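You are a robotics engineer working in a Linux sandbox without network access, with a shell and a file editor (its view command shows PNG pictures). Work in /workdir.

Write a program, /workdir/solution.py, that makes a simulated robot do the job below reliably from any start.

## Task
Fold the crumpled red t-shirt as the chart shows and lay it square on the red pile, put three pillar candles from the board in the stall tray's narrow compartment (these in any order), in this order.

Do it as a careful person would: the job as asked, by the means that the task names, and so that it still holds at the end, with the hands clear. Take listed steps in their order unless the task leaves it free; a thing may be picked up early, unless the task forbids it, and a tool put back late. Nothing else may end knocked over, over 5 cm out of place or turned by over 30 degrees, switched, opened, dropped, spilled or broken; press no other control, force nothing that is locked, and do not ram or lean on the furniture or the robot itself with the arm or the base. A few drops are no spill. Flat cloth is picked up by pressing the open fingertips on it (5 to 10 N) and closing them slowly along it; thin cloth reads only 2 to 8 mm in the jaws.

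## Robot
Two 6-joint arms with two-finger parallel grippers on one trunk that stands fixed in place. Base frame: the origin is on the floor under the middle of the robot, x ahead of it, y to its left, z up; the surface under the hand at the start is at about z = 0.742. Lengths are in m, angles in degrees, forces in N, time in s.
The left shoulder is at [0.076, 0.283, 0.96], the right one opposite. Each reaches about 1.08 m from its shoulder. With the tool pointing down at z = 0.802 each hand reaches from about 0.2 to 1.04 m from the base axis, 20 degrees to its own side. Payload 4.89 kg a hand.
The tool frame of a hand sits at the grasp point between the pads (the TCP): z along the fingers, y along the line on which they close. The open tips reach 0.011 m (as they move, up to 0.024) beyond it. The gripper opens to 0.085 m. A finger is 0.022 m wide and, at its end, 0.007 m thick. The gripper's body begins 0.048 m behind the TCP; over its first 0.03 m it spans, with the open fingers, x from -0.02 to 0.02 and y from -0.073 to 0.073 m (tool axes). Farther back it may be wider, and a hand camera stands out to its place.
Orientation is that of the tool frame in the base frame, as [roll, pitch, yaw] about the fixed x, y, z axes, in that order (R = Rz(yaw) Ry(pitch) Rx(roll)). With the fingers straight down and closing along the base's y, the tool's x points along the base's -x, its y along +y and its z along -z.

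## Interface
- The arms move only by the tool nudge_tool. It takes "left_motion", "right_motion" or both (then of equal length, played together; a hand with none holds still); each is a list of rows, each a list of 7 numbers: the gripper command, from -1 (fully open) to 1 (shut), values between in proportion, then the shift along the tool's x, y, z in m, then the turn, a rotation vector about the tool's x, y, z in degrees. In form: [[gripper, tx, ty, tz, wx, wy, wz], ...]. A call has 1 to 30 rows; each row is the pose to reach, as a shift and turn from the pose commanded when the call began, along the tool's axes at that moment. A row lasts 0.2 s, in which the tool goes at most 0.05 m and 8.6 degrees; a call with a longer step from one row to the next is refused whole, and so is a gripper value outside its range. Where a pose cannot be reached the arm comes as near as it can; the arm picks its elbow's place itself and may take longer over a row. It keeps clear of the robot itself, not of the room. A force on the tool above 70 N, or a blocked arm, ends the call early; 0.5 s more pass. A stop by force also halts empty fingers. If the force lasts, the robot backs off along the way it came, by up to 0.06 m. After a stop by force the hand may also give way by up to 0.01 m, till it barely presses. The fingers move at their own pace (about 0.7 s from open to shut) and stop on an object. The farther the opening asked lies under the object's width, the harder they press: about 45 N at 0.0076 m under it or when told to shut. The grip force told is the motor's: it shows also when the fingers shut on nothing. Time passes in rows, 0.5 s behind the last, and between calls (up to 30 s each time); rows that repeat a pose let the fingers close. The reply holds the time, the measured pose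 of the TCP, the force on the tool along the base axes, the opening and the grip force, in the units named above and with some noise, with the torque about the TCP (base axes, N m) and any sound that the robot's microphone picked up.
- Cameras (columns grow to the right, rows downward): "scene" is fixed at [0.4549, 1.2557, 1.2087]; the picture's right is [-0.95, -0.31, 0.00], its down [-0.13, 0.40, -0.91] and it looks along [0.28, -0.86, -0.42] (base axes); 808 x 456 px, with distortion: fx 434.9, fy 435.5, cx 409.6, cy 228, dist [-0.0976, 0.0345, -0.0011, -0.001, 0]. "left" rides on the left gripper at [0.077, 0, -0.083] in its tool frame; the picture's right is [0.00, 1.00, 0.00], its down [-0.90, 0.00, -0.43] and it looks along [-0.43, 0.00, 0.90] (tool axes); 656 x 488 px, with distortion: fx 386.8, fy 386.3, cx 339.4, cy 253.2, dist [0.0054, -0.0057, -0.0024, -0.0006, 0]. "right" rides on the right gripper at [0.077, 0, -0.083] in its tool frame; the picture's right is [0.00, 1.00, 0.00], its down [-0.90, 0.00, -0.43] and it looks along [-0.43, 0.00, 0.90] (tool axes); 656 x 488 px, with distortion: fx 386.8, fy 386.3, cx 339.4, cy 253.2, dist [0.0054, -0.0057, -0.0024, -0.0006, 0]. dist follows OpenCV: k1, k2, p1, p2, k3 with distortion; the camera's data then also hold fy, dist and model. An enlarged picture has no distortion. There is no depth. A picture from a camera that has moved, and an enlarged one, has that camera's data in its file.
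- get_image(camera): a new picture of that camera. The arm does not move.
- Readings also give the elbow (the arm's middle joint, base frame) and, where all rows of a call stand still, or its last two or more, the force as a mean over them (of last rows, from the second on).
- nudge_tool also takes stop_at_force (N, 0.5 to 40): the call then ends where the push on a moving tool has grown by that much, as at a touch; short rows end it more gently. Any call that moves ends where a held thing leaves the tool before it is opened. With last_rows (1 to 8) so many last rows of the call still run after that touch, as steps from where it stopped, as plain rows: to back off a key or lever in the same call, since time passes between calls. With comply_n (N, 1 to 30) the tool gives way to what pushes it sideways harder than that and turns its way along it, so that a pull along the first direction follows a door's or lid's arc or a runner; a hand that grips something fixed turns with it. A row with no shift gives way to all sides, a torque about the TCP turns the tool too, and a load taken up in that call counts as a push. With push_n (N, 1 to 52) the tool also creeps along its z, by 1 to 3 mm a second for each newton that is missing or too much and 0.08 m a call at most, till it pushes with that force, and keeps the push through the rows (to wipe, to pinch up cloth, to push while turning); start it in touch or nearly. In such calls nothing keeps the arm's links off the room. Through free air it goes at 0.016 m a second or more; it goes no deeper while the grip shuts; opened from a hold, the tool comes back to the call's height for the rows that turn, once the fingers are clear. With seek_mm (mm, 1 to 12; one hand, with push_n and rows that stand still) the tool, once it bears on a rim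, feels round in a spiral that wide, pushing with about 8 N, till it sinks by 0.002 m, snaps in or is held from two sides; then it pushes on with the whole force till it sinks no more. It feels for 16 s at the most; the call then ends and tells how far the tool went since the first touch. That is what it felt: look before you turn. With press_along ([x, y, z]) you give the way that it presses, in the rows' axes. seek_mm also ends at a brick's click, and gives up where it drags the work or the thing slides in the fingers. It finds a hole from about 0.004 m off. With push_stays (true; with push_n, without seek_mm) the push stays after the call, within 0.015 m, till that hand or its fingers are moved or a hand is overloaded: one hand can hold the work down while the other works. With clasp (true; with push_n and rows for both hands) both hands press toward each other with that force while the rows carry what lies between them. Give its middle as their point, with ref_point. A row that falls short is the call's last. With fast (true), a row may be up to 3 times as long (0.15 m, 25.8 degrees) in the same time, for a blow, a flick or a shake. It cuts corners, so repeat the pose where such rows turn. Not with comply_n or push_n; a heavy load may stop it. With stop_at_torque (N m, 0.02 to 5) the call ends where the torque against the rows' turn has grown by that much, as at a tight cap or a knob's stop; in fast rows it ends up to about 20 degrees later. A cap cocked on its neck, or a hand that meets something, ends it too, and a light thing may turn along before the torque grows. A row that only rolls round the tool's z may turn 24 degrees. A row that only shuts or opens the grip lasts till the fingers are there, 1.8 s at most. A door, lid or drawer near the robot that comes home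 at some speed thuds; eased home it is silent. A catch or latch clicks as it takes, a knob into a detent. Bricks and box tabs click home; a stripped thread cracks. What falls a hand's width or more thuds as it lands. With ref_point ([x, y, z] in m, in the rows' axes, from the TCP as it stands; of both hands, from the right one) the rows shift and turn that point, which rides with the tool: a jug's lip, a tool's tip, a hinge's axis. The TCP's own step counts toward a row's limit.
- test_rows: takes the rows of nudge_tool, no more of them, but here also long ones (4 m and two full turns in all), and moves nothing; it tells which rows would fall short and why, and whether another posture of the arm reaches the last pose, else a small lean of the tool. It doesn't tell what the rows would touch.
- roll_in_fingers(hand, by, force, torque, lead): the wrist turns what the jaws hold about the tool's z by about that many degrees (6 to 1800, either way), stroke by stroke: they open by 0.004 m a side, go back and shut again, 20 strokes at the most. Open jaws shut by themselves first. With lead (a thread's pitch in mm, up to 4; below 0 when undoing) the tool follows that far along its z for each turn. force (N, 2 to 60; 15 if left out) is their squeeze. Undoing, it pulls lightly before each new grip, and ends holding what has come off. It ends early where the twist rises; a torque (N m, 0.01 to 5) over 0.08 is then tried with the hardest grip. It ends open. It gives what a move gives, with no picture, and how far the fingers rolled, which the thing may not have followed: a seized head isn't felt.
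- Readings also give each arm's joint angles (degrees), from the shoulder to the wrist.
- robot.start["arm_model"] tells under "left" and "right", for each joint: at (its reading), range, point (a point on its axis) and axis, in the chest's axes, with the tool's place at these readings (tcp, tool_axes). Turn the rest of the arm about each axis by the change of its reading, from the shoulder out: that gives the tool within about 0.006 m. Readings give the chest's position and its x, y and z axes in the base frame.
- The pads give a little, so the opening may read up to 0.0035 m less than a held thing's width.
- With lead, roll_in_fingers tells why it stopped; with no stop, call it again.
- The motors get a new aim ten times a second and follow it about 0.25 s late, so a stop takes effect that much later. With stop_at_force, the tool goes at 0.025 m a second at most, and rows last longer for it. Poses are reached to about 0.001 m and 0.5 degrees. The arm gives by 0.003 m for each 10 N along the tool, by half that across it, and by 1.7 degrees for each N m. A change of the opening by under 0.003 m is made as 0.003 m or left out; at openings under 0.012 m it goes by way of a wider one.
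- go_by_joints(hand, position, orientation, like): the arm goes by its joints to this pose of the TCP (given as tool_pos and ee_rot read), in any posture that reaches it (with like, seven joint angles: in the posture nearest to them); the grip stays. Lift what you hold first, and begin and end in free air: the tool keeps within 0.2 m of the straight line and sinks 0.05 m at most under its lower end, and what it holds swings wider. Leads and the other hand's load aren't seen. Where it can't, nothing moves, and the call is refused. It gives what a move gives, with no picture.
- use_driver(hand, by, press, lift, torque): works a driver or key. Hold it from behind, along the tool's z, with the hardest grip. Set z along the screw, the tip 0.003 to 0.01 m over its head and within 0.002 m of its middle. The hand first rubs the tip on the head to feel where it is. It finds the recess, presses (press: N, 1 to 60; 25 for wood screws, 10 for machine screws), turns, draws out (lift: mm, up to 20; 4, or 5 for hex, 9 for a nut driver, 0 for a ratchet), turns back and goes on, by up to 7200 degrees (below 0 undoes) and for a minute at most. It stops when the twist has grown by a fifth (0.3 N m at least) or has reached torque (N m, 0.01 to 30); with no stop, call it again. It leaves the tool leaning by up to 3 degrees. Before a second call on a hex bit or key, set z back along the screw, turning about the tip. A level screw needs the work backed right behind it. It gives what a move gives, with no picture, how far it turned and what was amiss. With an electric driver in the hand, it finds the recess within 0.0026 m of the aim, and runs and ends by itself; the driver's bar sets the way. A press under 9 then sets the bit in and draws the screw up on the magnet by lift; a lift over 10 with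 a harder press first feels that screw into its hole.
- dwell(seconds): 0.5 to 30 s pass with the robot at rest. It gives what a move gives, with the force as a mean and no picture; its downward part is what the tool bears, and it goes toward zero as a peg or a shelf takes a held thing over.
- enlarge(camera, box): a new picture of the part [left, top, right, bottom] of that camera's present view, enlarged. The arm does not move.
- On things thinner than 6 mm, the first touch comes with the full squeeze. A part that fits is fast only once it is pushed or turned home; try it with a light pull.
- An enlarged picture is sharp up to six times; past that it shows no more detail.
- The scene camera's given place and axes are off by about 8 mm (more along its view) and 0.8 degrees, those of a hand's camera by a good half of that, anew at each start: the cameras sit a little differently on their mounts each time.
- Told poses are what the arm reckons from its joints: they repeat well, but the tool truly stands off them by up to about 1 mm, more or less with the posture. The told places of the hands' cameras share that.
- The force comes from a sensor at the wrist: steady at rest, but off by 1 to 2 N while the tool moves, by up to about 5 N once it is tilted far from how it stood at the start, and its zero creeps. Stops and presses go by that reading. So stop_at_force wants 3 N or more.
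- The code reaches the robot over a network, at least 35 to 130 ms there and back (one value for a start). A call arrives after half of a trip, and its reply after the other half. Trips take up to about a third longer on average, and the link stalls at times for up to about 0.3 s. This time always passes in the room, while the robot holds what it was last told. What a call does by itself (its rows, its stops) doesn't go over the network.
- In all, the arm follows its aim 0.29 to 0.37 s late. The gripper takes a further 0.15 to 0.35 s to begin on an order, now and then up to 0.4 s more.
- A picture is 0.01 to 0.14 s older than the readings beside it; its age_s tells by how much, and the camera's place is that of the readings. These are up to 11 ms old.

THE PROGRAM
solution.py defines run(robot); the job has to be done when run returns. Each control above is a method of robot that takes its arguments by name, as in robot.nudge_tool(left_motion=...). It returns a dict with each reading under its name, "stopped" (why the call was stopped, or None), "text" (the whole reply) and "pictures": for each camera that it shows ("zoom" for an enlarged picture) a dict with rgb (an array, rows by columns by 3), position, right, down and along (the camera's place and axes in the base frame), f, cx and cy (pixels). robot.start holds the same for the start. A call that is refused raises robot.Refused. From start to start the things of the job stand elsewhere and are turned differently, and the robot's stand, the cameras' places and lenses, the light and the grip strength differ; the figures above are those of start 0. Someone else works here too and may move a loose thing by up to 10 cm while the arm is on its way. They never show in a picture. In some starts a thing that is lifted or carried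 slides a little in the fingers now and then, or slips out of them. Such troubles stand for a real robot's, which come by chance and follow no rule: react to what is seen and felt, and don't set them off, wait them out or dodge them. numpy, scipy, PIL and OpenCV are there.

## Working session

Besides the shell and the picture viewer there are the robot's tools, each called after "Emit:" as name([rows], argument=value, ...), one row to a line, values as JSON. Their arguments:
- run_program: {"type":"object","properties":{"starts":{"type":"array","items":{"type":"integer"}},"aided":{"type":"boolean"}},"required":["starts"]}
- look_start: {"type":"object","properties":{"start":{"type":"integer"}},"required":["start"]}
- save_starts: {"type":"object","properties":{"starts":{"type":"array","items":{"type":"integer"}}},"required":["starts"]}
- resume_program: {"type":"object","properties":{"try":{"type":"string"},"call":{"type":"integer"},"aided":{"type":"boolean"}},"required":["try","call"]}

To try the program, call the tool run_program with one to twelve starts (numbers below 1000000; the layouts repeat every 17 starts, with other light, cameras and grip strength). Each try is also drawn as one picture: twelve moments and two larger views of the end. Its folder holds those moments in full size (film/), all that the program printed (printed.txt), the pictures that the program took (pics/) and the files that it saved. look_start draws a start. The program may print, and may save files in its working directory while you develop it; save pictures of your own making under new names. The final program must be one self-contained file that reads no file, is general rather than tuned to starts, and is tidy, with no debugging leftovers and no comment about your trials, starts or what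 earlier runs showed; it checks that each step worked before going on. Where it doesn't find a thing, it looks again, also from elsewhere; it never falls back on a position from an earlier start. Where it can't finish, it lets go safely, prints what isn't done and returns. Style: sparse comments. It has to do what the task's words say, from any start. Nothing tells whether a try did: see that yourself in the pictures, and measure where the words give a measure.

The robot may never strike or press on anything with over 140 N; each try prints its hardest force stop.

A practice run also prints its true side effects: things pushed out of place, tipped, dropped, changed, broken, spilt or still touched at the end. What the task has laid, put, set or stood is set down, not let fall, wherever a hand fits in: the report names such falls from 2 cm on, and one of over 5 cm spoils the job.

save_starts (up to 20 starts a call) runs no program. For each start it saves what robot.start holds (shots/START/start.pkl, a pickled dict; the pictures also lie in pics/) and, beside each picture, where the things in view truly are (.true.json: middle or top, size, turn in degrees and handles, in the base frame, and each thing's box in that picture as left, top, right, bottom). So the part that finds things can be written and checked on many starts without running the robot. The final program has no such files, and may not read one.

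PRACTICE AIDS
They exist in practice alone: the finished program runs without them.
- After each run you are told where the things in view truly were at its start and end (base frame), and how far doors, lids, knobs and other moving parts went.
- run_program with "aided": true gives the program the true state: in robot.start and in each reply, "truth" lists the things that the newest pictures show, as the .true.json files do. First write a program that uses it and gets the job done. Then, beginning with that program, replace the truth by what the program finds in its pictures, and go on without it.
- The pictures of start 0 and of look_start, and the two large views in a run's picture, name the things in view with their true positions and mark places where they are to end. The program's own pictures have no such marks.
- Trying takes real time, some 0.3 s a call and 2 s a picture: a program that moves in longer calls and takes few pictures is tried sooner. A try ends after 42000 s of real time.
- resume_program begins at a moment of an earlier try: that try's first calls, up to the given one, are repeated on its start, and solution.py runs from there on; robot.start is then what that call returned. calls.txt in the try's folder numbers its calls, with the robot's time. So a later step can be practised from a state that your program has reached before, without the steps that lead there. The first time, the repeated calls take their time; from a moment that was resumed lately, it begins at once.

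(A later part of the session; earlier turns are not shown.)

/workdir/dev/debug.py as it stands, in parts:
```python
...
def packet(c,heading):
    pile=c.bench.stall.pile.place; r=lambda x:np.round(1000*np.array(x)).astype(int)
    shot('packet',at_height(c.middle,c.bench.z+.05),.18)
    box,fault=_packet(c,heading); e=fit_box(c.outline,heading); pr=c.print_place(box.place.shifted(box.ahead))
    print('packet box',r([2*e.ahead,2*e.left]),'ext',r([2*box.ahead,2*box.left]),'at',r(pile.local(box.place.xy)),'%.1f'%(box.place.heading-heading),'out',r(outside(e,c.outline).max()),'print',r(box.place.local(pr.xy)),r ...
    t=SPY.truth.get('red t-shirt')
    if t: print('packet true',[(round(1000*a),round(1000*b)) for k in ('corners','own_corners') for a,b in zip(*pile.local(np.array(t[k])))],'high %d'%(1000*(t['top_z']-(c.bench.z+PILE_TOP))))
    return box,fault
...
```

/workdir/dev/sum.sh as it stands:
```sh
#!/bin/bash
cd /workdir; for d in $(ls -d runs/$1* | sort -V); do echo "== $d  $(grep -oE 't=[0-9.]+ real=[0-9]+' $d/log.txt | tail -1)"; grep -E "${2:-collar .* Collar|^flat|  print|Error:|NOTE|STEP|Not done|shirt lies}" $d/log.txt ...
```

Emit:
run_program(starts=[221,229,226,227,236,237,222,223,224,228,230,246], aided=true)

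```text
start 221: the program ran to its end; ended at 1273 s after 415 calls; force stops 0; side effects: none; picture: runs/073_start221/film.png
truly, at the start (base frame, m): red t-shirt middle [0.846, -0.015, 0.769], its own corners (two of the hem, then the upper outer ends) [[0.81, -0.088, 0.748], [0.754, 0.076, 0.748], [0.88, 0.045, 0.748], [0.856, -0.037, 0.747]], the middle of its top edge [0.882, 0.048, 0.748], 19% lying open; pillar candle middle [0.541, 0.056, 0.789], turned -43.0 degrees; stall tray's narrow compartment top [0.689, 0.737, 0.748], turned -102.0 degrees; pillar candle middle [0.59, 0.108, 0.789], turned -43.0 degrees; pillar candle middle [0.639, 0.161, 0.789], turned -43.0 degrees; board middle [0.583, 0.101, 0.747], turned -43.0 degrees; plastic tray middle [0.825, -0.025, 0.761], turned -98.0 degrees
truly, at the end (base frame, m): red t-shirt middle [0.844, 0.689, 0.801], its own corners (two of the hem, then the upper outer ends) [[0.983, 0.681, 0.808], [0.962, 0.613, 0.806], [0.924, 0.661, 0.798], [0.871, 0.66, 0.804]], the middle of its top edge [0.929, 0.643, 0.805], 29% lying open; pillar candle middle [0.712, 0.808, 0.786], turned 101.0 degrees; stall tray's narrow compartment top [0.69, 0.735, 0.748], turned -105.0 degrees; pillar candle middle [0.692, 0.737, 0.786], turned -16.0 degrees; pillar candle middle [0.672, 0.666, 0.786], turned 24.0 degrees; folded red t-shirt middle [0.86, 0.689, 0.78], turned -104.0 degrees; stall tray middle [0.83, 0.698, 0.754], turned -105.0 degrees; folded red t-shirt middle [0.866, 0.689, 0.759], turned -106.0 degrees

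start 229: the program ran to its end; ended at 490 s after 148 calls; force stops 0; side effects: none; picture: runs/073_start229/film.png
truly, at the start (base frame, m): red t-shirt middle [0.823, 0.08, 0.775], its own corners (two of the hem, then the upper outer ends) [[0.794, 0.004, 0.754], [0.724, 0.162, 0.754], [0.852, 0.143, 0.754], [0.835, 0.059, 0.753]], the middle of its top edge [0.854, 0.145, 0.754], 19% lying open; pillar candle middle [0.576, 0.126, 0.795], turned -56.0 degrees; stall tray's narrow compartment top [0.473, 0.814, 0.754], turned -98.0 degrees; pillar candle middle [0.456, 0.046, 0.795], turned -56.0 degrees; pillar candle middle [0.516, 0.086, 0.795], turned -56.0 degrees; board middle [0.508, 0.081, 0.753], turned -56.0 degrees; plastic tray middle [0.803, 0.068, 0.766], turned -93.0 degrees
truly, at the end (base frame, m): red t-shirt middle [0.504, 0.354, 0.771], its own corners (two of the hem, then the upper outer ends) [[0.571, 0.477, 0.76], [0.547, 0.406, 0.769], [0.529, 0.194, 0.75], [0.512, 0.299, 0.749]], the middle of its top edge [0.522, 0.225, 0.75], 25% lying open; pillar candle middle [0.576, 0.126, 0.795], turned -56.0 degrees; stall tray's narrow compartment top [0.473, 0.814, 0.754], turned -98.0 degrees; pillar candle middle [0.456, 0.046, 0.795], turned -56.0 degrees; pillar candle middle [0.516, 0.086, 0.795], turned -56.0 degrees

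start 226: the program ran to its end; ended at 1043 s after 358 calls; force stops 0; side effects: none; picture: runs/073_start226/film.png
truly, at the start (base frame, m): red t-shirt middle [0.721, -0.372, 0.763], its own corners (two of the hem, then the upper outer ends) [[0.654, -0.418, 0.742], [0.685, -0.248, 0.742], [0.78, -0.336, 0.742], [0.719, -0.396, 0.741]], the middle of its top edge [0.783, -0.335, 0.742], 19% lying open; pillar candle middle [0.501, -0.076, 0.783], turned 95.0 degrees; stall tray's narrow compartment top [0.994, 0.524, 0.742], turned -141.0 degrees; pillar candle middle [0.573, -0.07, 0.783], turned 95.0 degrees; pillar candle middle [0.429, -0.083, 0.783], turned 95.0 degrees; plastic tray middle [0.697, -0.371, 0.755], turned -127.0 degrees; board middle [0.511, -0.076, 0.741], turned 95.0 degrees
truly, at the end (base frame, m): red t-shirt middle [0.788, 0.068, 0.742], its own corners (two of the hem, then the upper outer ends) [[0.547, 0.169, 0.749], [0.722, 0.355, 0.738], [0.994, 0.146, 0.738], [0.854, -0.063, 0.742]], the middle of its top edge [0.928, -0.086, 0.738], 79% lying open; pillar candle middle [0.501, -0.076, 0.783], turned 95.0 degrees; stall tray's narrow compartment top [0.988, 0.524, 0.742], turned -143.0 degrees; pillar candle middle [0.573, -0.07, 0.783], turned 95.0 degrees; pillar candle middle [0.429, -0.083, 0.783], turned 95.0 degrees

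start 227: the program ran to its end; ended at 410 s after 169 calls; force stops 0; side effects: none; picture: runs/073_start227/film.png
truly, at the start (base frame, m): red t-shirt middle [0.716, -0.286, 0.768], its own corners (two of the hem, then the upper outer ends) [[0.656, -0.34, 0.747], [0.664, -0.167, 0.747], [0.77, -0.242, 0.747], [0.717, -0.31, 0.746]], the middle of its top edge [0.773, -0.24, 0.747], 19% lying open; pillar candle middle [0.432, -0.126, 0.788], turned -116.0 degrees; stall tray's narrow compartment top [0.789, 0.538, 0.747], turned -130.0 degrees; pillar candle middle [0.368, -0.094, 0.788], turned -116.0 degrees; pillar candle middle [0.497, -0.158, 0.788], turned -116.0 degrees; plastic tray middle [0.693, -0.287, 0.76], turned -119.0 degrees; board middle [0.423, -0.122, 0.746], turned -116.0 degrees
truly, at the end (base frame, m): red t-shirt middle [0.91, 0.424, 0.803], its own corners (two of the hem, then the upper outer ends) [[1.033, 0.376, 0.795], [0.974, 0.316, 0.795], [0.946, 0.399, 0.795], [0.931, 0.363, 0.811]], the middle of its top edge [0.98, 0.34, 0.801], 25% lying open; pillar candle middle [0.839, 0.591, 0.785], turned -94.0 degrees; pillar candle middle [0.789, 0.535, 0.785], turned -72.0 degrees; pillar candle middle [0.74, 0.48, 0.785], turned -72.0 degrees; folded red t-shirt middle [0.92, 0.42, 0.779], turned -131.0 degrees; stall tray middle [0.897, 0.441, 0.753], turned -131.0 degrees; folded red t-shirt middle [0.922, 0.411, 0.758], turned -132.0 degrees

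start 236: the program ran to its end; ended at 398 s after 144 calls; force stops 0; side effects: none; picture: runs/073_start236/film.png
truly, at the start (base frame, m): red t-shirt middle [1.001, -0.58, 0.763], its own corners (two of the hem, then the upper outer ends) [[0.966, -0.653, 0.742], [0.908, -0.491, 0.742], [1.034, -0.519, 0.742], [1.011, -0.602, 0.741]], the middle of its top edge [1.036, -0.517, 0.742], 19% lying open; pillar candle middle [0.705, -0.519, 0.783], turned -168.0 degrees; stall tray's narrow compartment top [0.712, 0.231, 0.742], turned -110.0 degrees; pillar candle middle [0.691, -0.448, 0.783], turned -168.0 degrees; pillar candle middle [0.676, -0.378, 0.783], turned -168.0 degrees; board middle [0.689, -0.438, 0.741], turned -168.0 degrees
truly, at the end (base frame, m): red t-shirt middle [0.873, 0.178, 0.795], its own corners (two of the hem, then the upper outer ends) [[1.009, 0.178, 0.793], [0.971, 0.057, 0.8], [0.929, 0.204, 0.797], [0.915, 0.141, 0.8]], the middle of its top edge [0.971, 0.14, 0.79], 28% lying open; pillar candle middle [0.734, 0.301, 0.78], turned -56.0 degrees; stall tray's narrow compartment top [0.712, 0.231, 0.742], turned -110.0 degrees; pillar candle middle [0.71, 0.232, 0.78], turned -34.0 degrees; pillar candle middle [0.686, 0.163, 0.78], turned -101.0 degrees; folded red t-shirt middle [0.877, 0.171, 0.774], turned -109.0 degrees; stall tray middle [0.847, 0.182, 0.748], turned -110.0 degrees; folded red t-shirt middle [0.882, 0.163, 0.753], turned -111.0 degrees

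start 237: the program ran to its end; ended at 769 s after 263 calls; force stops 0; side effects: none; picture: runs/073_start237/film.png
truly, at the start (base frame, m): red t-shirt middle [0.899, -0.335, 0.765], its own corners (two of the hem, then the upper outer ends) [[0.882, -0.414, 0.744], [0.788, -0.269, 0.744], [0.918, -0.268, 0.743], [0.915, -0.354, 0.743]], the middle of its top edge [0.919, -0.265, 0.744], 19% lying open; pillar candle middle [0.599, -0.455, 0.785], turned 7.0 degrees; pillar candle middle [0.59, -0.384, 0.785], turned 7.0 degrees; pillar candle middle [0.581, -0.312, 0.785], turned 7.0 degrees; board middle [0.592, -0.394, 0.743], turned 7.0 degrees
truly, at the end (base frame, m): red t-shirt middle [0.553, 0.053, 0.753], its own corners (two of the hem, then the upper outer ends) [[0.351, -0.147, 0.731], [0.623, -0.086, 0.741], [0.625, 0.308, 0.751], [0.638, 0.038, 0.75]], the middle of its top edge [0.66, 0.143, 0.748], 35% lying open; pillar candle middle [0.599, -0.455, 0.785], turned 7.0 degrees; stall tray's narrow compartment top [0.335, 0.347, 0.744], turned -70.0 degrees; pillar candle middle [0.59, -0.384, 0.785], turned 7.0 degrees; pillar candle middle [0.581, -0.312, 0.785], turned 7.0 degrees

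start 222: the program ran to its end; ended at 389 s after 163 calls; force stops 0; side effects: none; picture: runs/073_start222/film.png
truly, at the start (base frame, m): red t-shirt middle [0.905, -0.288, 0.764], its own corners (two of the hem, then the upper outer ends) [[0.886, -0.367, 0.743], [0.795, -0.22, 0.743], [0.925, -0.222, 0.743], [0.92, -0.308, 0.742]], the middle of its top edge [0.926, -0.219, 0.743], 19% lying open; pillar candle middle [0.529, -0.227, 0.784], turned 27.0 degrees; stall tray's narrow compartment top [0.476, 0.395, 0.743], turned -85.0 degrees; pillar candle middle [0.562, -0.291, 0.784], turned 27.0 degrees; pillar candle middle [0.595, -0.355, 0.784], turned 27.0 degrees; board middle [0.566, -0.3, 0.742], turned 27.0 degrees
truly, at the end (base frame, m): red t-shirt middle [0.646, 0.406, 0.797], its own corners (two of the hem, then the upper outer ends) [[0.768, 0.465, 0.792], [0.771, 0.347, 0.789], [0.707, 0.459, 0.799], [0.695, 0.369, 0.798]], the middle of its top edge [0.757, 0.42, 0.792], 27% lying open; pillar candle middle [0.475, 0.471, 0.781], turned 95.0 degrees; stall tray's narrow compartment top [0.477, 0.396, 0.743], turned -87.0 degrees; pillar candle middle [0.478, 0.397, 0.781], turned 5.0 degrees; pillar candle middle [0.482, 0.325, 0.781], turned 118.0 degrees; folded red t-shirt middle [0.651, 0.405, 0.775], turned -86.0 degrees; folded red t-shirt middle [0.66, 0.41, 0.754], turned -87.0 degrees; stall tray middle [0.62, 0.404, 0.748], turned -87.0 degrees

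start 223: the program ran to its end; ended at 754 s after 279 calls; force stops 0; side effects: none; picture: runs/073_start223/film.png
truly, at the start (base frame, m): red t-shirt middle [1.002, -0.556, 0.758], its own corners (two of the hem, then the upper outer ends) [[0.974, -0.632, 0.736], [0.901, -0.475, 0.736], [1.03, -0.492, 0.736], [1.014, -0.577, 0.736]], the middle of its top edge [1.031, -0.49, 0.737], 19% lying open; pillar candle middle [0.642, -0.544, 0.777], turned 157.0 degrees; stall tray's narrow compartment top [0.738, 0.235, 0.737], turned -102.0 degrees; pillar candle middle [0.699, -0.412, 0.777], turned 157.0 degrees; pillar candle middle [0.67, -0.478, 0.777], turned 157.0 degrees; board middle [0.674, -0.469, 0.735], turned 157.0 degrees
truly, at the end (base frame, m): red t-shirt middle [0.896, 0.193, 0.792], its own corners (two of the hem, then the upper outer ends) [[1.027, 0.216, 0.786], [0.986, 0.1, 0.789], [0.943, 0.186, 0.783], [0.939, 0.142, 0.801]], the middle of its top edge [0.996, 0.159, 0.783], 26% lying open; pillar candle middle [0.756, 0.306, 0.774], turned -94.0 degrees; stall tray's narrow compartment top [0.736, 0.233, 0.737], turned -104.0 degrees; pillar candle middle [0.734, 0.231, 0.774], turned 157.0 degrees; pillar candle middle [0.716, 0.159, 0.774], turned -136.0 degrees; folded red t-shirt middle [0.906, 0.191, 0.768], turned -103.0 degrees; stall tray middle [0.876, 0.199, 0.742], turned -104.0 degrees; folded red t-shirt middle [0.912, 0.191, 0.747], turned -104.0 degrees

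start 224: the program ran to its end; ended at 407 s after 164 calls; force stops 0; side effects: none; picture: runs/073_start224/film.png
truly, at the start (base frame, m): red t-shirt middle [0.814, -0.25, 0.762], its own corners (two of the hem, then the upper outer ends) [[0.799, -0.33, 0.74], [0.701, -0.188, 0.74], [0.83, -0.183, 0.74], [0.83, -0.269, 0.74]], the middle of its top edge [0.832, -0.18, 0.741], 19% lying open; pillar candle middle [0.458, -0.192, 0.781], turned 88.0 degrees; stall tray's narrow compartment top [0.419, 0.458, 0.741], turned -89.0 degrees; pillar candle middle [0.53, -0.194, 0.781], turned 88.0 degrees; pillar candle middle [0.386, -0.19, 0.781], turned 88.0 degrees; board middle [0.468, -0.192, 0.739], turned 88.0 degrees; plastic tray middle [0.796, -0.266, 0.753], turned -82.0 degrees
truly, at the end (base frame, m): red t-shirt middle [0.586, 0.454, 0.795], its own corners (two of the hem, then the upper outer ends) [[0.705, 0.516, 0.789], [0.708, 0.4, 0.789], [0.646, 0.489, 0.795], [0.641, 0.427, 0.789]], the middle of its top edge [0.699, 0.453, 0.791], 26% lying open; pillar candle middle [0.417, 0.536, 0.778], turned 88.0 degrees; stall tray's narrow compartment top [0.417, 0.46, 0.741], turned -90.0 degrees; pillar candle middle [0.418, 0.46, 0.778], turned 178.0 degrees; pillar candle middle [0.417, 0.386, 0.778], turned 179.0 degrees; folded red t-shirt middle [0.592, 0.458, 0.772], turned -90.0 degrees; folded red t-shirt middle [0.599, 0.46, 0.751], turned -91.0 degrees; stall tray middle [0.561, 0.459, 0.746], turned -90.0 degrees

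start 228: the program ran to its end; ended at 787 s after 280 calls; force stops 0; side effects: none; picture: runs/073_start228/film.png
truly, at the start (base frame, m): red t-shirt middle [0.88, -0.308, 0.765], its own corners (two of the hem, then the upper outer ends) [[0.866, -0.387, 0.744], [0.767, -0.246, 0.744], [0.897, -0.24, 0.744], [0.896, -0.326, 0.743]], the middle of its top edge [0.898, -0.238, 0.744], 19% lying open; pillar candle middle [0.56, -0.333, 0.785], turned 42.0 degrees; stall tray's narrow compartment top [0.376, 0.299, 0.744], turned -81.0 degrees; pillar candle middle [0.511, -0.28, 0.785], turned 42.0 degrees; pillar candle middle [0.463, -0.227, 0.785], turned 42.0 degrees; board middle [0.518, -0.288, 0.743], turned 42.0 degrees; folded red t-shirt middle [0.549, 0.326, 0.776], turned -80.0 degrees; folded red t-shirt middle [0.556, 0.33, 0.755], turned -82.0 degrees; stall tray middle [0.518, 0.322, 0.749], turned -81.0 degrees
truly, at the end (base frame, m): red t-shirt middle [0.538, 0.324, 0.799], its own corners (two of the hem, then the upper outer ends) [[0.65, 0.389, 0.792], [0.668, 0.285, 0.798], [0.563, 0.341, 0.806], [0.59, 0.295, 0.815]], the middle of its top edge [0.651, 0.331, 0.796], 25% lying open; pillar candle middle [0.364, 0.373, 0.782], turned 87.0 degrees; stall tray's narrow compartment top [0.376, 0.299, 0.744], turned -82.0 degrees; pillar candle middle [0.376, 0.3, 0.782], turned -3.0 degrees; pillar candle middle [0.385, 0.226, 0.782], turned 133.0 degrees; folded red t-shirt middle [0.55, 0.323, 0.776], turned -81.0 degrees; stall tray middle [0.519, 0.319, 0.749], turned -82.0 degrees; folded red t-shirt middle [0.555, 0.326, 0.755], turned -83.0 degrees

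start 230: the program ran to its end; ended at 769 s after 290 calls; force stops 0; side effects: none; picture: runs/073_start230/film.png
truly, at the start (base frame, m): red t-shirt middle [0.926, -0.652, 0.76], its own corners (two of the hem, then the upper outer ends) [[0.885, -0.722, 0.739], [0.841, -0.555, 0.739], [0.965, -0.594, 0.739], [0.935, -0.675, 0.738]], the middle of its top edge [0.967, -0.592, 0.739], 19% lying open; pillar candle middle [0.564, -0.476, 0.78], turned -170.0 degrees; stall tray's narrow compartment top [0.705, 0.175, 0.739], turned -100.0 degrees; pillar candle middle [0.552, -0.405, 0.78], turned -170.0 degrees; pillar candle middle [0.576, -0.547, 0.78], turned -170.0 degrees; board middle [0.562, -0.466, 0.738], turned -170.0 degrees
truly, at the end (base frame, m): red t-shirt middle [0.863, 0.13, 0.8], its own corners (two of the hem, then the upper outer ends) [[0.968, 0.112, 0.788], [0.949, 0.042, 0.791], [0.93, 0.169, 0.786], [0.903, 0.064, 0.804]], the middle of its top edge [0.968, 0.091, 0.795], 23% lying open; pillar candle middle [0.69, 0.102, 0.777], turned -87.0 degrees; stall tray's narrow compartment top [0.704, 0.173, 0.739], turned -101.0 degrees; pillar candle middle [0.719, 0.246, 0.777], turned -103.0 degrees; pillar candle middle [0.704, 0.173, 0.777], turned -102.0 degrees; folded red t-shirt middle [0.877, 0.145, 0.771], turned -99.0 degrees; stall tray middle [0.846, 0.145, 0.744], turned -101.0 degrees; folded red t-shirt middle [0.888, 0.146, 0.75], turned -101.0 degrees

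start 246: the program ran to its end; ended at 1076 s after 330 calls; force stops 0; side effects: shop tee is still touched; picture: runs/073_start246/film.png
truly, at the start (base frame, m): red t-shirt middle [0.823, 0.08, 0.771], its own corners (two of the hem, then the upper outer ends) [[0.794, 0.004, 0.75], [0.724, 0.162, 0.75], [0.852, 0.143, 0.749], [0.835, 0.058, 0.749]], the middle of its top edge [0.854, 0.145, 0.75], 19% lying open; pillar candle middle [0.576, 0.126, 0.791], turned -56.0 degrees; stall tray's narrow compartment top [0.473, 0.814, 0.75], turned -98.0 degrees; pillar candle middle [0.456, 0.046, 0.791], turned -56.0 degrees; pillar candle middle [0.516, 0.086, 0.791], turned -56.0 degrees; board middle [0.508, 0.08, 0.749], turned -56.0 degrees; plastic tray middle [0.803, 0.068, 0.762], turned -93.0 degrees
truly, at the end (base frame, m): red t-shirt middle [0.512, 0.424, 0.763], its own corners (two of the hem, then the upper outer ends) [[0.559, 0.268, 0.761], [0.469, 0.315, 0.746], [0.521, 0.273, 0.774], [0.486, 0.444, 0.753]], the middle of its top edge [0.522, 0.408, 0.773], 29% lying open; pillar candle middle [0.576, 0.126, 0.791], turned -56.0 degrees; stall tray's narrow compartment top [0.474, 0.814, 0.75], turned -99.0 degrees; pillar candle middle [0.456, 0.046, 0.791], turned -56.0 degrees; pillar candle middle [0.516, 0.086, 0.791], turned -56.0 degrees; stall tray middle [0.616, 0.792, 0.755], turned -99.0 degrees; folded red t-shirt middle [0.647, 0.787, 0.781], turned -98.0 degrees; folded red t-shirt middle [0.653, 0.782, 0.761], turned -99.0 degrees
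```

```bash
cd /workdir; W=160 dev/sum.sh 073 'STEP (unf|lay|tuck|stack|carry|open)|NOTE|^packet (box|patted)|Error:|shirt lies|Not done' | sed -E 's/Place\(.*//; s/call [0-9]+ //; s/STEP //; s/packet patted \[.*\]//; s/packet box//' | tr '\n' ';' | sed 's/==/\n==/g'; ASP=1 python3 dev/sheet.py 073 5 320 '^top '
```

```text
== runs/073_start221  t=1273.4 real=10837;unfurl t=50.3;lay_out t=119.8 ;unfurl t=158.4 ;lay_out t=232.7 ;tuck t=272.3 1 True ;tuck t=322.7 1 True ;NOTE a pose was not reached ['place_shirt', 'fold_sides', 'traced', 'tuck', 'pinch', 'travel', 'move'] t=350.9;unfurl t=372.4;unfurl t=441.5;lay_out t=499.7 ;tuck t=537.8 -1 False ;tuck t=581.4 1 False ;stack t=619.2 ;carry t=622.8 0 ; [234 197] ext [247 213] at [ 116 -479] -1.5 out 10 print [-44  10] -1 fault -4;carry t=685.4 0.047 ; [237 195] ext [247 218] at [-5 -5] -2.1 out 12 print [-63   8] 0 fault 3; [237 193] ext [247 214] at [-4 -3] -1.8 out 11 print [-63   7] 0 fault 5; high 45;NOTE the folded shirt is not neat and square on the pile ['place_shirt', 'traced', 'stack'] t=763.3;open_packet t=778.7 0.047 ;unfurl t=820.3;lay_out t=896.4 ;tuck t=928.7 -1 True ;tuck t=972.5 -1 True ;tuck t=1015.7 1 False ;stack t=1053.7 ;carry t=1056.9 0 ; [233 212] ext [249 237] at [ 123 -467] -1.2 out 16 print [-56   4] -3 fault 12;carry t=1117.0 0.047 ; [243 206] ext [252 224] at [-5 -3] -2.2 out 11 print [-65  -4] -5 fault -1; high 33;The shirt lies folded on the pile and three candles stand in the narrow compartment.;
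== runs/073_start222  t=389.1 real=2896;unfurl t=42.9;lay_out t=107.7 ;tuck t=141.0 1 False ;tuck t=178.0 -1 False ;stack t=203.6 ;carry t=225.4 0.047 ; [232 200] ext [242 210] at [-1  3] 0.1 out 8 print [-48   5] 1 fault -8; high 31;The shirt lies folded on the pile and three candles stand in the narrow compartment.;
== runs/073_start223  t=754.1 real=5614;unfurl t=42.9;lay_out t=115.2 ;tuck t=152.9 -1 False ;tuck t=202.5 1 False ;stack t=234.3 ;carry t=253.1 0.047 ; [236 212] ext [243 235] at [ -7 -11] 1.8 out 15 print [-53  15] -3 fault 10; [236 208] ext [245 229] at [ -5 -11] 1.6 out 14 print [-53  14] -3 fault 4; high 36;NOTE the folded shirt is not neat and square on the pile ['place_shirt', 'traced', 'stack'] t=325.6;open_packet t=341.7 0.047 ;unfurl t=379.4;lay_out t=448.8 ;tuck t=486.2 -1 False ;tuck t=527.7 1 False ;stack t=560.0 ;carry t=582.3 0.047 ; [228 200] ext [240 209] at [-7  0] 1.1 out 10 print [-38   0] -3 fault -3; high 37;The shirt lies folded on the pile and three candles stand in the narrow compartment.;
== runs/073_start224  t=407.0 real=3037;unfurl t=46.4;lay_out t=113.2 ;tuck t=147.9 1 False ;tuck t=180.9 -1 False ;stack t=209.0 ;carry t=232.3 0.047 ; [230 196] ext [245 207] at [-1 -4] 1.0 out 12 print [-43   3] -1 fault -4; high 40;The shirt lies folded on the pile and three candles stand in the narrow compartment.;
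== runs/073_start226  t=1043.0 real=10468;unfurl t=43.1;lay_out t=106.4 ;tuck t=150.6 -1 False ;tuck t=187.7 1 False ;stack t=222.5 ;carry t=240.9 0.047 ; [235 202] ext [249 210] at [ -5 -22] -0.2 out 11 print [-51  -4] -1 fault -5; [235 200] ext [249 208] at [ -5 -20] 0.8 out 12 print [-52  -3] -1 fault -4; high 43;NOTE the folded shirt is not neat and square on the pile ['place_shirt', 'traced', 'stack'] t=318.3;open_packet t=333.3 0.047 ;unfurl t=372.4;lay_out t=448.5 ;unfurl t=480.1 ;unfurl t=549.6;unfurl t=620.4;lay_out t=693.1 ;tuck t=727.8 -1 False ;tuck t=764.5 1 False ;stack t=798.5 ;carry t=816.3 0.047 ; [232 222] ext [250 249] at [ -8 -20] -8.1 out 16 print [-58  -5] 3 fault 24; [232 223] ext [249 249] at [ -9 -19] -8.7 out 15 print [-57  -6] 3 fault 24; high 43;NOTE the folded shirt is not neat and square on the pile ['place_shirt', 'traced', 'stack'] t=891.4;open_packet t=906.5 0.047 ;unfurl t=941.4;lay_out t=1007.2 ;unfurl t=1043.0 ;RuntimeError: enough unfurl;
== runs/073_start227  t=410.1 real=2930;unfurl t=49.6;lay_out t=117.3 ;tuck t=152.7 -1 False ;tuck t=193.4 1 False ;stack t=229.1 ;carry t=249.0 0.047 ; [228 192] ext [237 199] at [-7 -1] -0.8 out 6 print [-41  -9] -2 fault -5; high 39;The shirt lies folded on the pile and three candles stand in the narrow compartment.;
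== runs/073_start228  t=787.2 real=6092;unfurl t=42.0;lay_out t=105.9 ;lay_out t=140.6 ;unfurl t=172.4;lay_out t=242.1 ;unfurl t=277.8 ;unfurl t=342.8;unfurl t=414.9;lay_out t=475.2 ;tuck t=511.3 -1 True ;tuck t=548.7 1 False ;stack t=580.9 ;carry t=603.1 0.047 ; [232 200] ext [246 209] at [-4  4] 2.6 out 11 print [-50  -2] -3 fault -5; high 38;The shirt lies folded on the pile and three candles stand in the narrow compartment.;
== runs/073_start229  t=489.9 real=4781;unfurl t=50.2;lay_out t=115.2 ;unfurl t=155.8 ;unfurl t=226.2;NOTE the arms found no way ['place_shirt', 'fold_sides', 'spread', 'traced', 'unfurl', 'take_far_end', 'route', 'best_route', 'best_route'] t=255.3;unfurl t=290.9;NOTE the shirt was not found ['place_shirt', 'fold_sides', 'spread', 'traced', 'unfurl', 'take_far_end', '_cloth', '__init__'] t=323.8;unfurl t=358.4;NOTE the arms found no way ['place_shirt', 'fold_sides', 'spread', 'traced', 'unfurl', 'take_far_end', 'route', 'best_route', 'best_route'] t=387.1;unfurl t=419.0;NOTE the arms found no way ['place_shirt', 'fold_sides', 'spread', 'traced', 'unfurl', 'take_far_end', 'route', 'best_route', 'best_route'] t=454.6;unfurl t=489.9;RuntimeError: enough unfurl;
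== runs/073_start230  t=769.0 real=5692;unfurl t=42.3;lay_out t=105.8 ;tuck t=144.2 -1 True ;tuck t=185.9 1 False ;stack t=217.0 ;carry t=220.5 0.047 ; [237 219] ext [254 243] at [ 4 13] -0.5 out 18 print [-47 -21] -5 fault 18; [237 217] ext [253 244] at [ 3 21] 1.6 out 18 print [-48 -21] -5 fault 19; high 38;NOTE the folded shirt is not neat and square on the pile ['place_shirt', 'traced', 'stack'] t=296.6;open_packet t=296.6 0.047 ;unfurl t=335.3;lay_out t=402.4 ;tuck t=452.0 -1 True ;tuck t=488.3 1 False ;stack t=518.4 ;carry t=537.3 0.047 ; [222 192] ext [236 213] at [-5 -1] -1.9 out 12 print [-38   1] -5 fault -3; high 50;NOTE stopped in row 8 (right hand): the held thing left the tool; the commanded pose is now the measured one ['traced', 'stock_candles', 'move_candle', 'follow';The shirt lies folded on the pile and three candles stand in the narrow compartment.;
== runs/073_start236  t=397.6 real=3008;unfurl t=43.9;lay_out t=111.8 ;tuck t=149.5 1 True ;tuck t=192.3 -1 False ;stack t=223.5 ;carry t=227.9 0.047 ; [241 205] ext [250 223] at [3 5] 2.2 out 10 print [-57   5] -3 fault -2; high 32;The shirt lies folded on the pile and three candles stand in the narrow compartment.;
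== runs/073_start237  t=768.6 real=6630;unfurl t=43.6;lay_out t=110.2 ;lay_out t=144.3 ;tuck t=181.7 -1 True ;tuck t=215.6 1 True ;tuck t=253.3 -1 False ;stack t=277.5 ;carry t=298.3 0.047 ; [235 203] ext [246 213] at [-3  3] 2.3 out 8 print [-51   1] -2 fault 2; [236 197] ext [249 206] at [-3  4] 0.6 out 10 print [-52  -2] -1 fault 9; high 45;NOTE the folded shirt is not neat and square on the pile ['place_shirt', 'traced', 'stack'] t=372.5;open_packet t=391.4 0.047 ;unfurl t=431.8;unfurl t=503.5;unfurl t=562.8;unfurl t=630.4;unfurl t=699.9;unfurl t=768.6;RuntimeError: enough unfurl;
== runs/073_start246  t=1075.8 real=10337;unfurl t=50.0;lay_out t=118.0 ;unfurl t=157.0 ;lay_out t=228.5 ;tuck t=266.8 -1 False ;tuck t=306.4 1 False ;stack t=344.5 ;carry t=348.8 0 ; [239 218] ext [253 233] at [  -9 -541] 3.8 out 11 print [-59  18] -2 fault 20;open_packet t=388.4 0 ;NOTE the folded shirt is not neat ['place_shirt', 'traced', 'stack'] t=414.9;unfurl t=434.8;lay_out t=510.1 ;unfurl t=551.1 ;unfurl t=620.5;unfurl t=684.4;lay_out t=751.8 ;tuck t=792.5 -1 False ;tuck t=836.4 1 False ;stack t=875.7 ;carry t=879.9 0 ; [234 209] ext [250 221] at [ -14 -536] 1.7 out 12 print [-57   8] 1 fault -4;carry t=941.6 0.047 ;NOTE the print is not on top ['square_up', 'traced', 'square_up', 'packet', 'packet'] t=1002.2;NOTE the print is not on top ['square_up', 'traced', 'square_up', 'packet', 'packet'] t=1030.2;NOTE the print is not on top ['place_shirt', 'traced', 'stack', 'attempt', 'square_up', 'traced', 'square_up', 'packet', 'packet'] t=1030.2;open_packet t=1047.0 0.047 ;RuntimeError: too many setbacks;
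```

View /tmp/a.png

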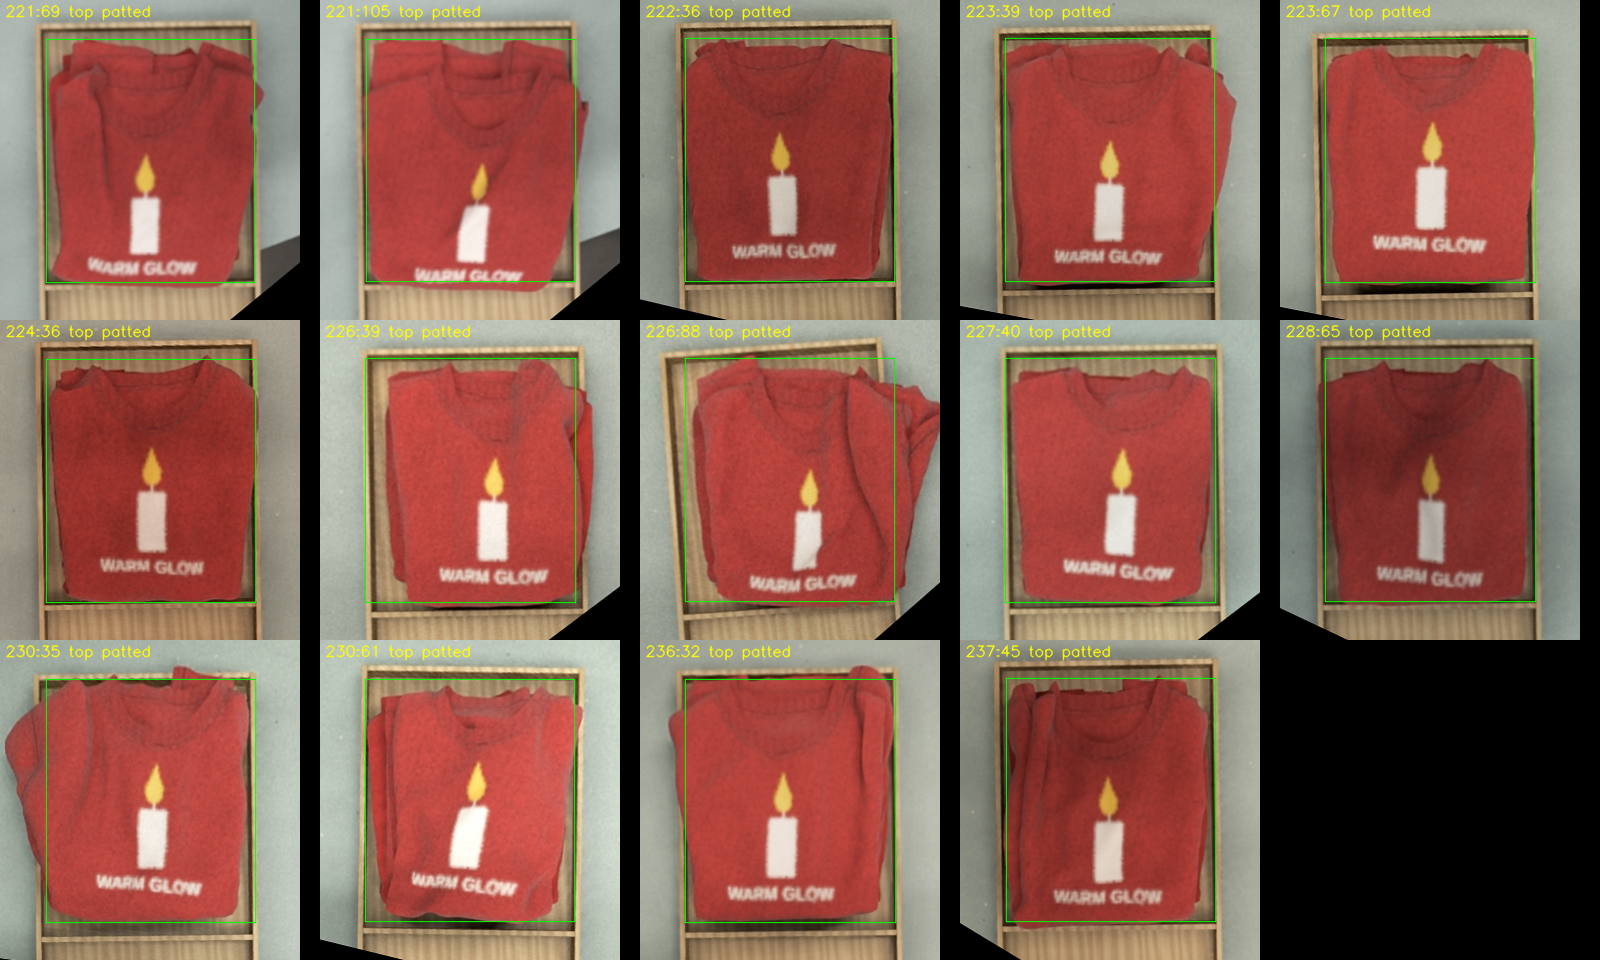

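```bash
cd /workdir && cat dev/sheet.py dev/log.sh dev/pick.py; ASP=1 python3 dev/sheet.py '073_start2[24][169]' 12 160 ortho
```

```text
import sys,glob,pickle,cv2,numpy as np,os,re
# sheet.py RUNPREFIX cols width [ids or tag regex]
runs=sorted(glob.glob(f'/workdir/runs/{sys.argv[1]}' + ('' if '_' in sys.argv[1] else '_*')),key=lambda r:int(r.split('start')[-1]))
cols=int(sys.argv[2]); W=int(sys.argv[3]); H=int(W*float(os.environ.get("ASP",.66)))
sel=sys.argv[4:]
ims=[]
for run in runs:
  fs=sorted(glob.glob(run+'/p[0-9]*.pkl'))
  for j,f in enumerate(fs):
    p=pickle.load(open(f,'rb')); n=int(os.path.basename(f)[1:4])
    if sel and not any((int(s) in (n,j-len(fs))) if re.fullmatch(r'-?\d+',s) else re.search(s,p.get('tag','')) for s in sel): continue
    im=p['rgb'][:,:,::-1]
    if im.shape[1]==808 and 'CROP' in os.environ:
        x0,y0,x1,y1=map(int,os.environ['CROP'].split(',')); im=im[y0:y1,x0:x1]
    if 'box' in p:
        im=im.copy(); x0,x1,y0,y1=p['box']; r=(x1-x0)/im.shape[0]
        for x in np.arange(np.ceil(x0*10)/10,x1,.1):
            cv2.putText(im,'%.1f'%x,(2,int((x1-x)/r)),0,.5,(255,255,0),1)
            for y in np.arange(np.ceil(y0*10)/10,y1,.1):
                cv2.drawMarker(im,(int((y1-y)/r),int((x1-x)/r)),(255,255,0),0,7)
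                cv2.putText(im,'%.1f'%y,(int((y1-y)/r)-10,im.shape[0]-4),0,.5,(255,255,0),1)
    k=min(W/im.shape[1],H/im.shape[0]); im=cv2.resize(im,None,fx=k,fy=k,interpolation=cv2.INTER_AREA)[:H,:W]
    c=np.zeros((H,W,3),np.uint8); c[:im.shape[0],:im.shape[1]]=im
    cv2.putText(c,run.split('start')[-1]+':'+str(n)+' '+p.get('tag',''),(5,16),0,.5,(0,255,255),1,cv2.LINE_AA); ims.append(c)
while len(ims)%cols: ims.append(c*0)
cv2.imwrite('/tmp/a.png',np.vstack([np.hstack(ims[j:j+cols]) for j in range(0,len(ims),cols)]))
#!/bin/bash
# log.sh RUN from_t to_t
python3 - "$@" <<'P'
import sys,re,glob
r=glob.glob('/workdir/runs/'+sys.argv[1].replace(':','_start'))[0]; a,b=map(float,sys.argv[2:4]); t=0
for l in open(r+'/log.txt'):
    m=re.search(r't=([\d.]+)',l)
    if m: t=float(m[1])
    if a<=t<=b and not l.startswith('pic') and (len(sys.argv)<5 or re.search(sys.argv[4],l)):
        l=re.sub(r' real=\d+|np.float64|array|,','',l); l=re.sub(r'(?<!w=)(\d\.\d{3})\d+',r'\1',l); print(re.sub(' +',' ',l).strip()[:250])
P
import sys,pickle,cv2,numpy as np,glob
# pick.py cols width run:start:n ...
cols,W=int(sys.argv[1]),int(sys.argv[2]); ims=[]
for a in sys.argv[3:]:
    r,s,ns=a.split(':')
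    for n in ns.split(','):
        im=pickle.load(open(f'/workdir/runs/{int(r):03d}_start{s}/p{int(n):03d}.pkl','rb'))['rgb'][:,:,::-1]
        im=im[::-1,::-1] if 'side' in pickle.load(open(f'/workdir/runs/{int(r):03d}_start{s}/p{int(n):03d}.pkl','rb'))['tag'] else im
        k=W/max(im.shape); im=cv2.resize(im,None,fx=k,fy=k,interpolation=cv2.INTER_AREA if k<1 else cv2.INTER_CUBIC)[:W,:W]
        c=np.zeros((W,W,3),np.uint8); c[:im.shape[0],:im.shape[1]]=im; cv2.putText(c,f'{s}:{n}',(5,16),0,.5,(0,255,255),1,cv2.LINE_AA); ims.append(c)
while len(ims)%cols: ims.append(c*0)
a=np.vstack([np.hstack(ims[j:j+cols]) for j in range(0,len(ims),cols)]); cv2.imwrite('/tmp/a.png',a[a.any((1,2))])
```

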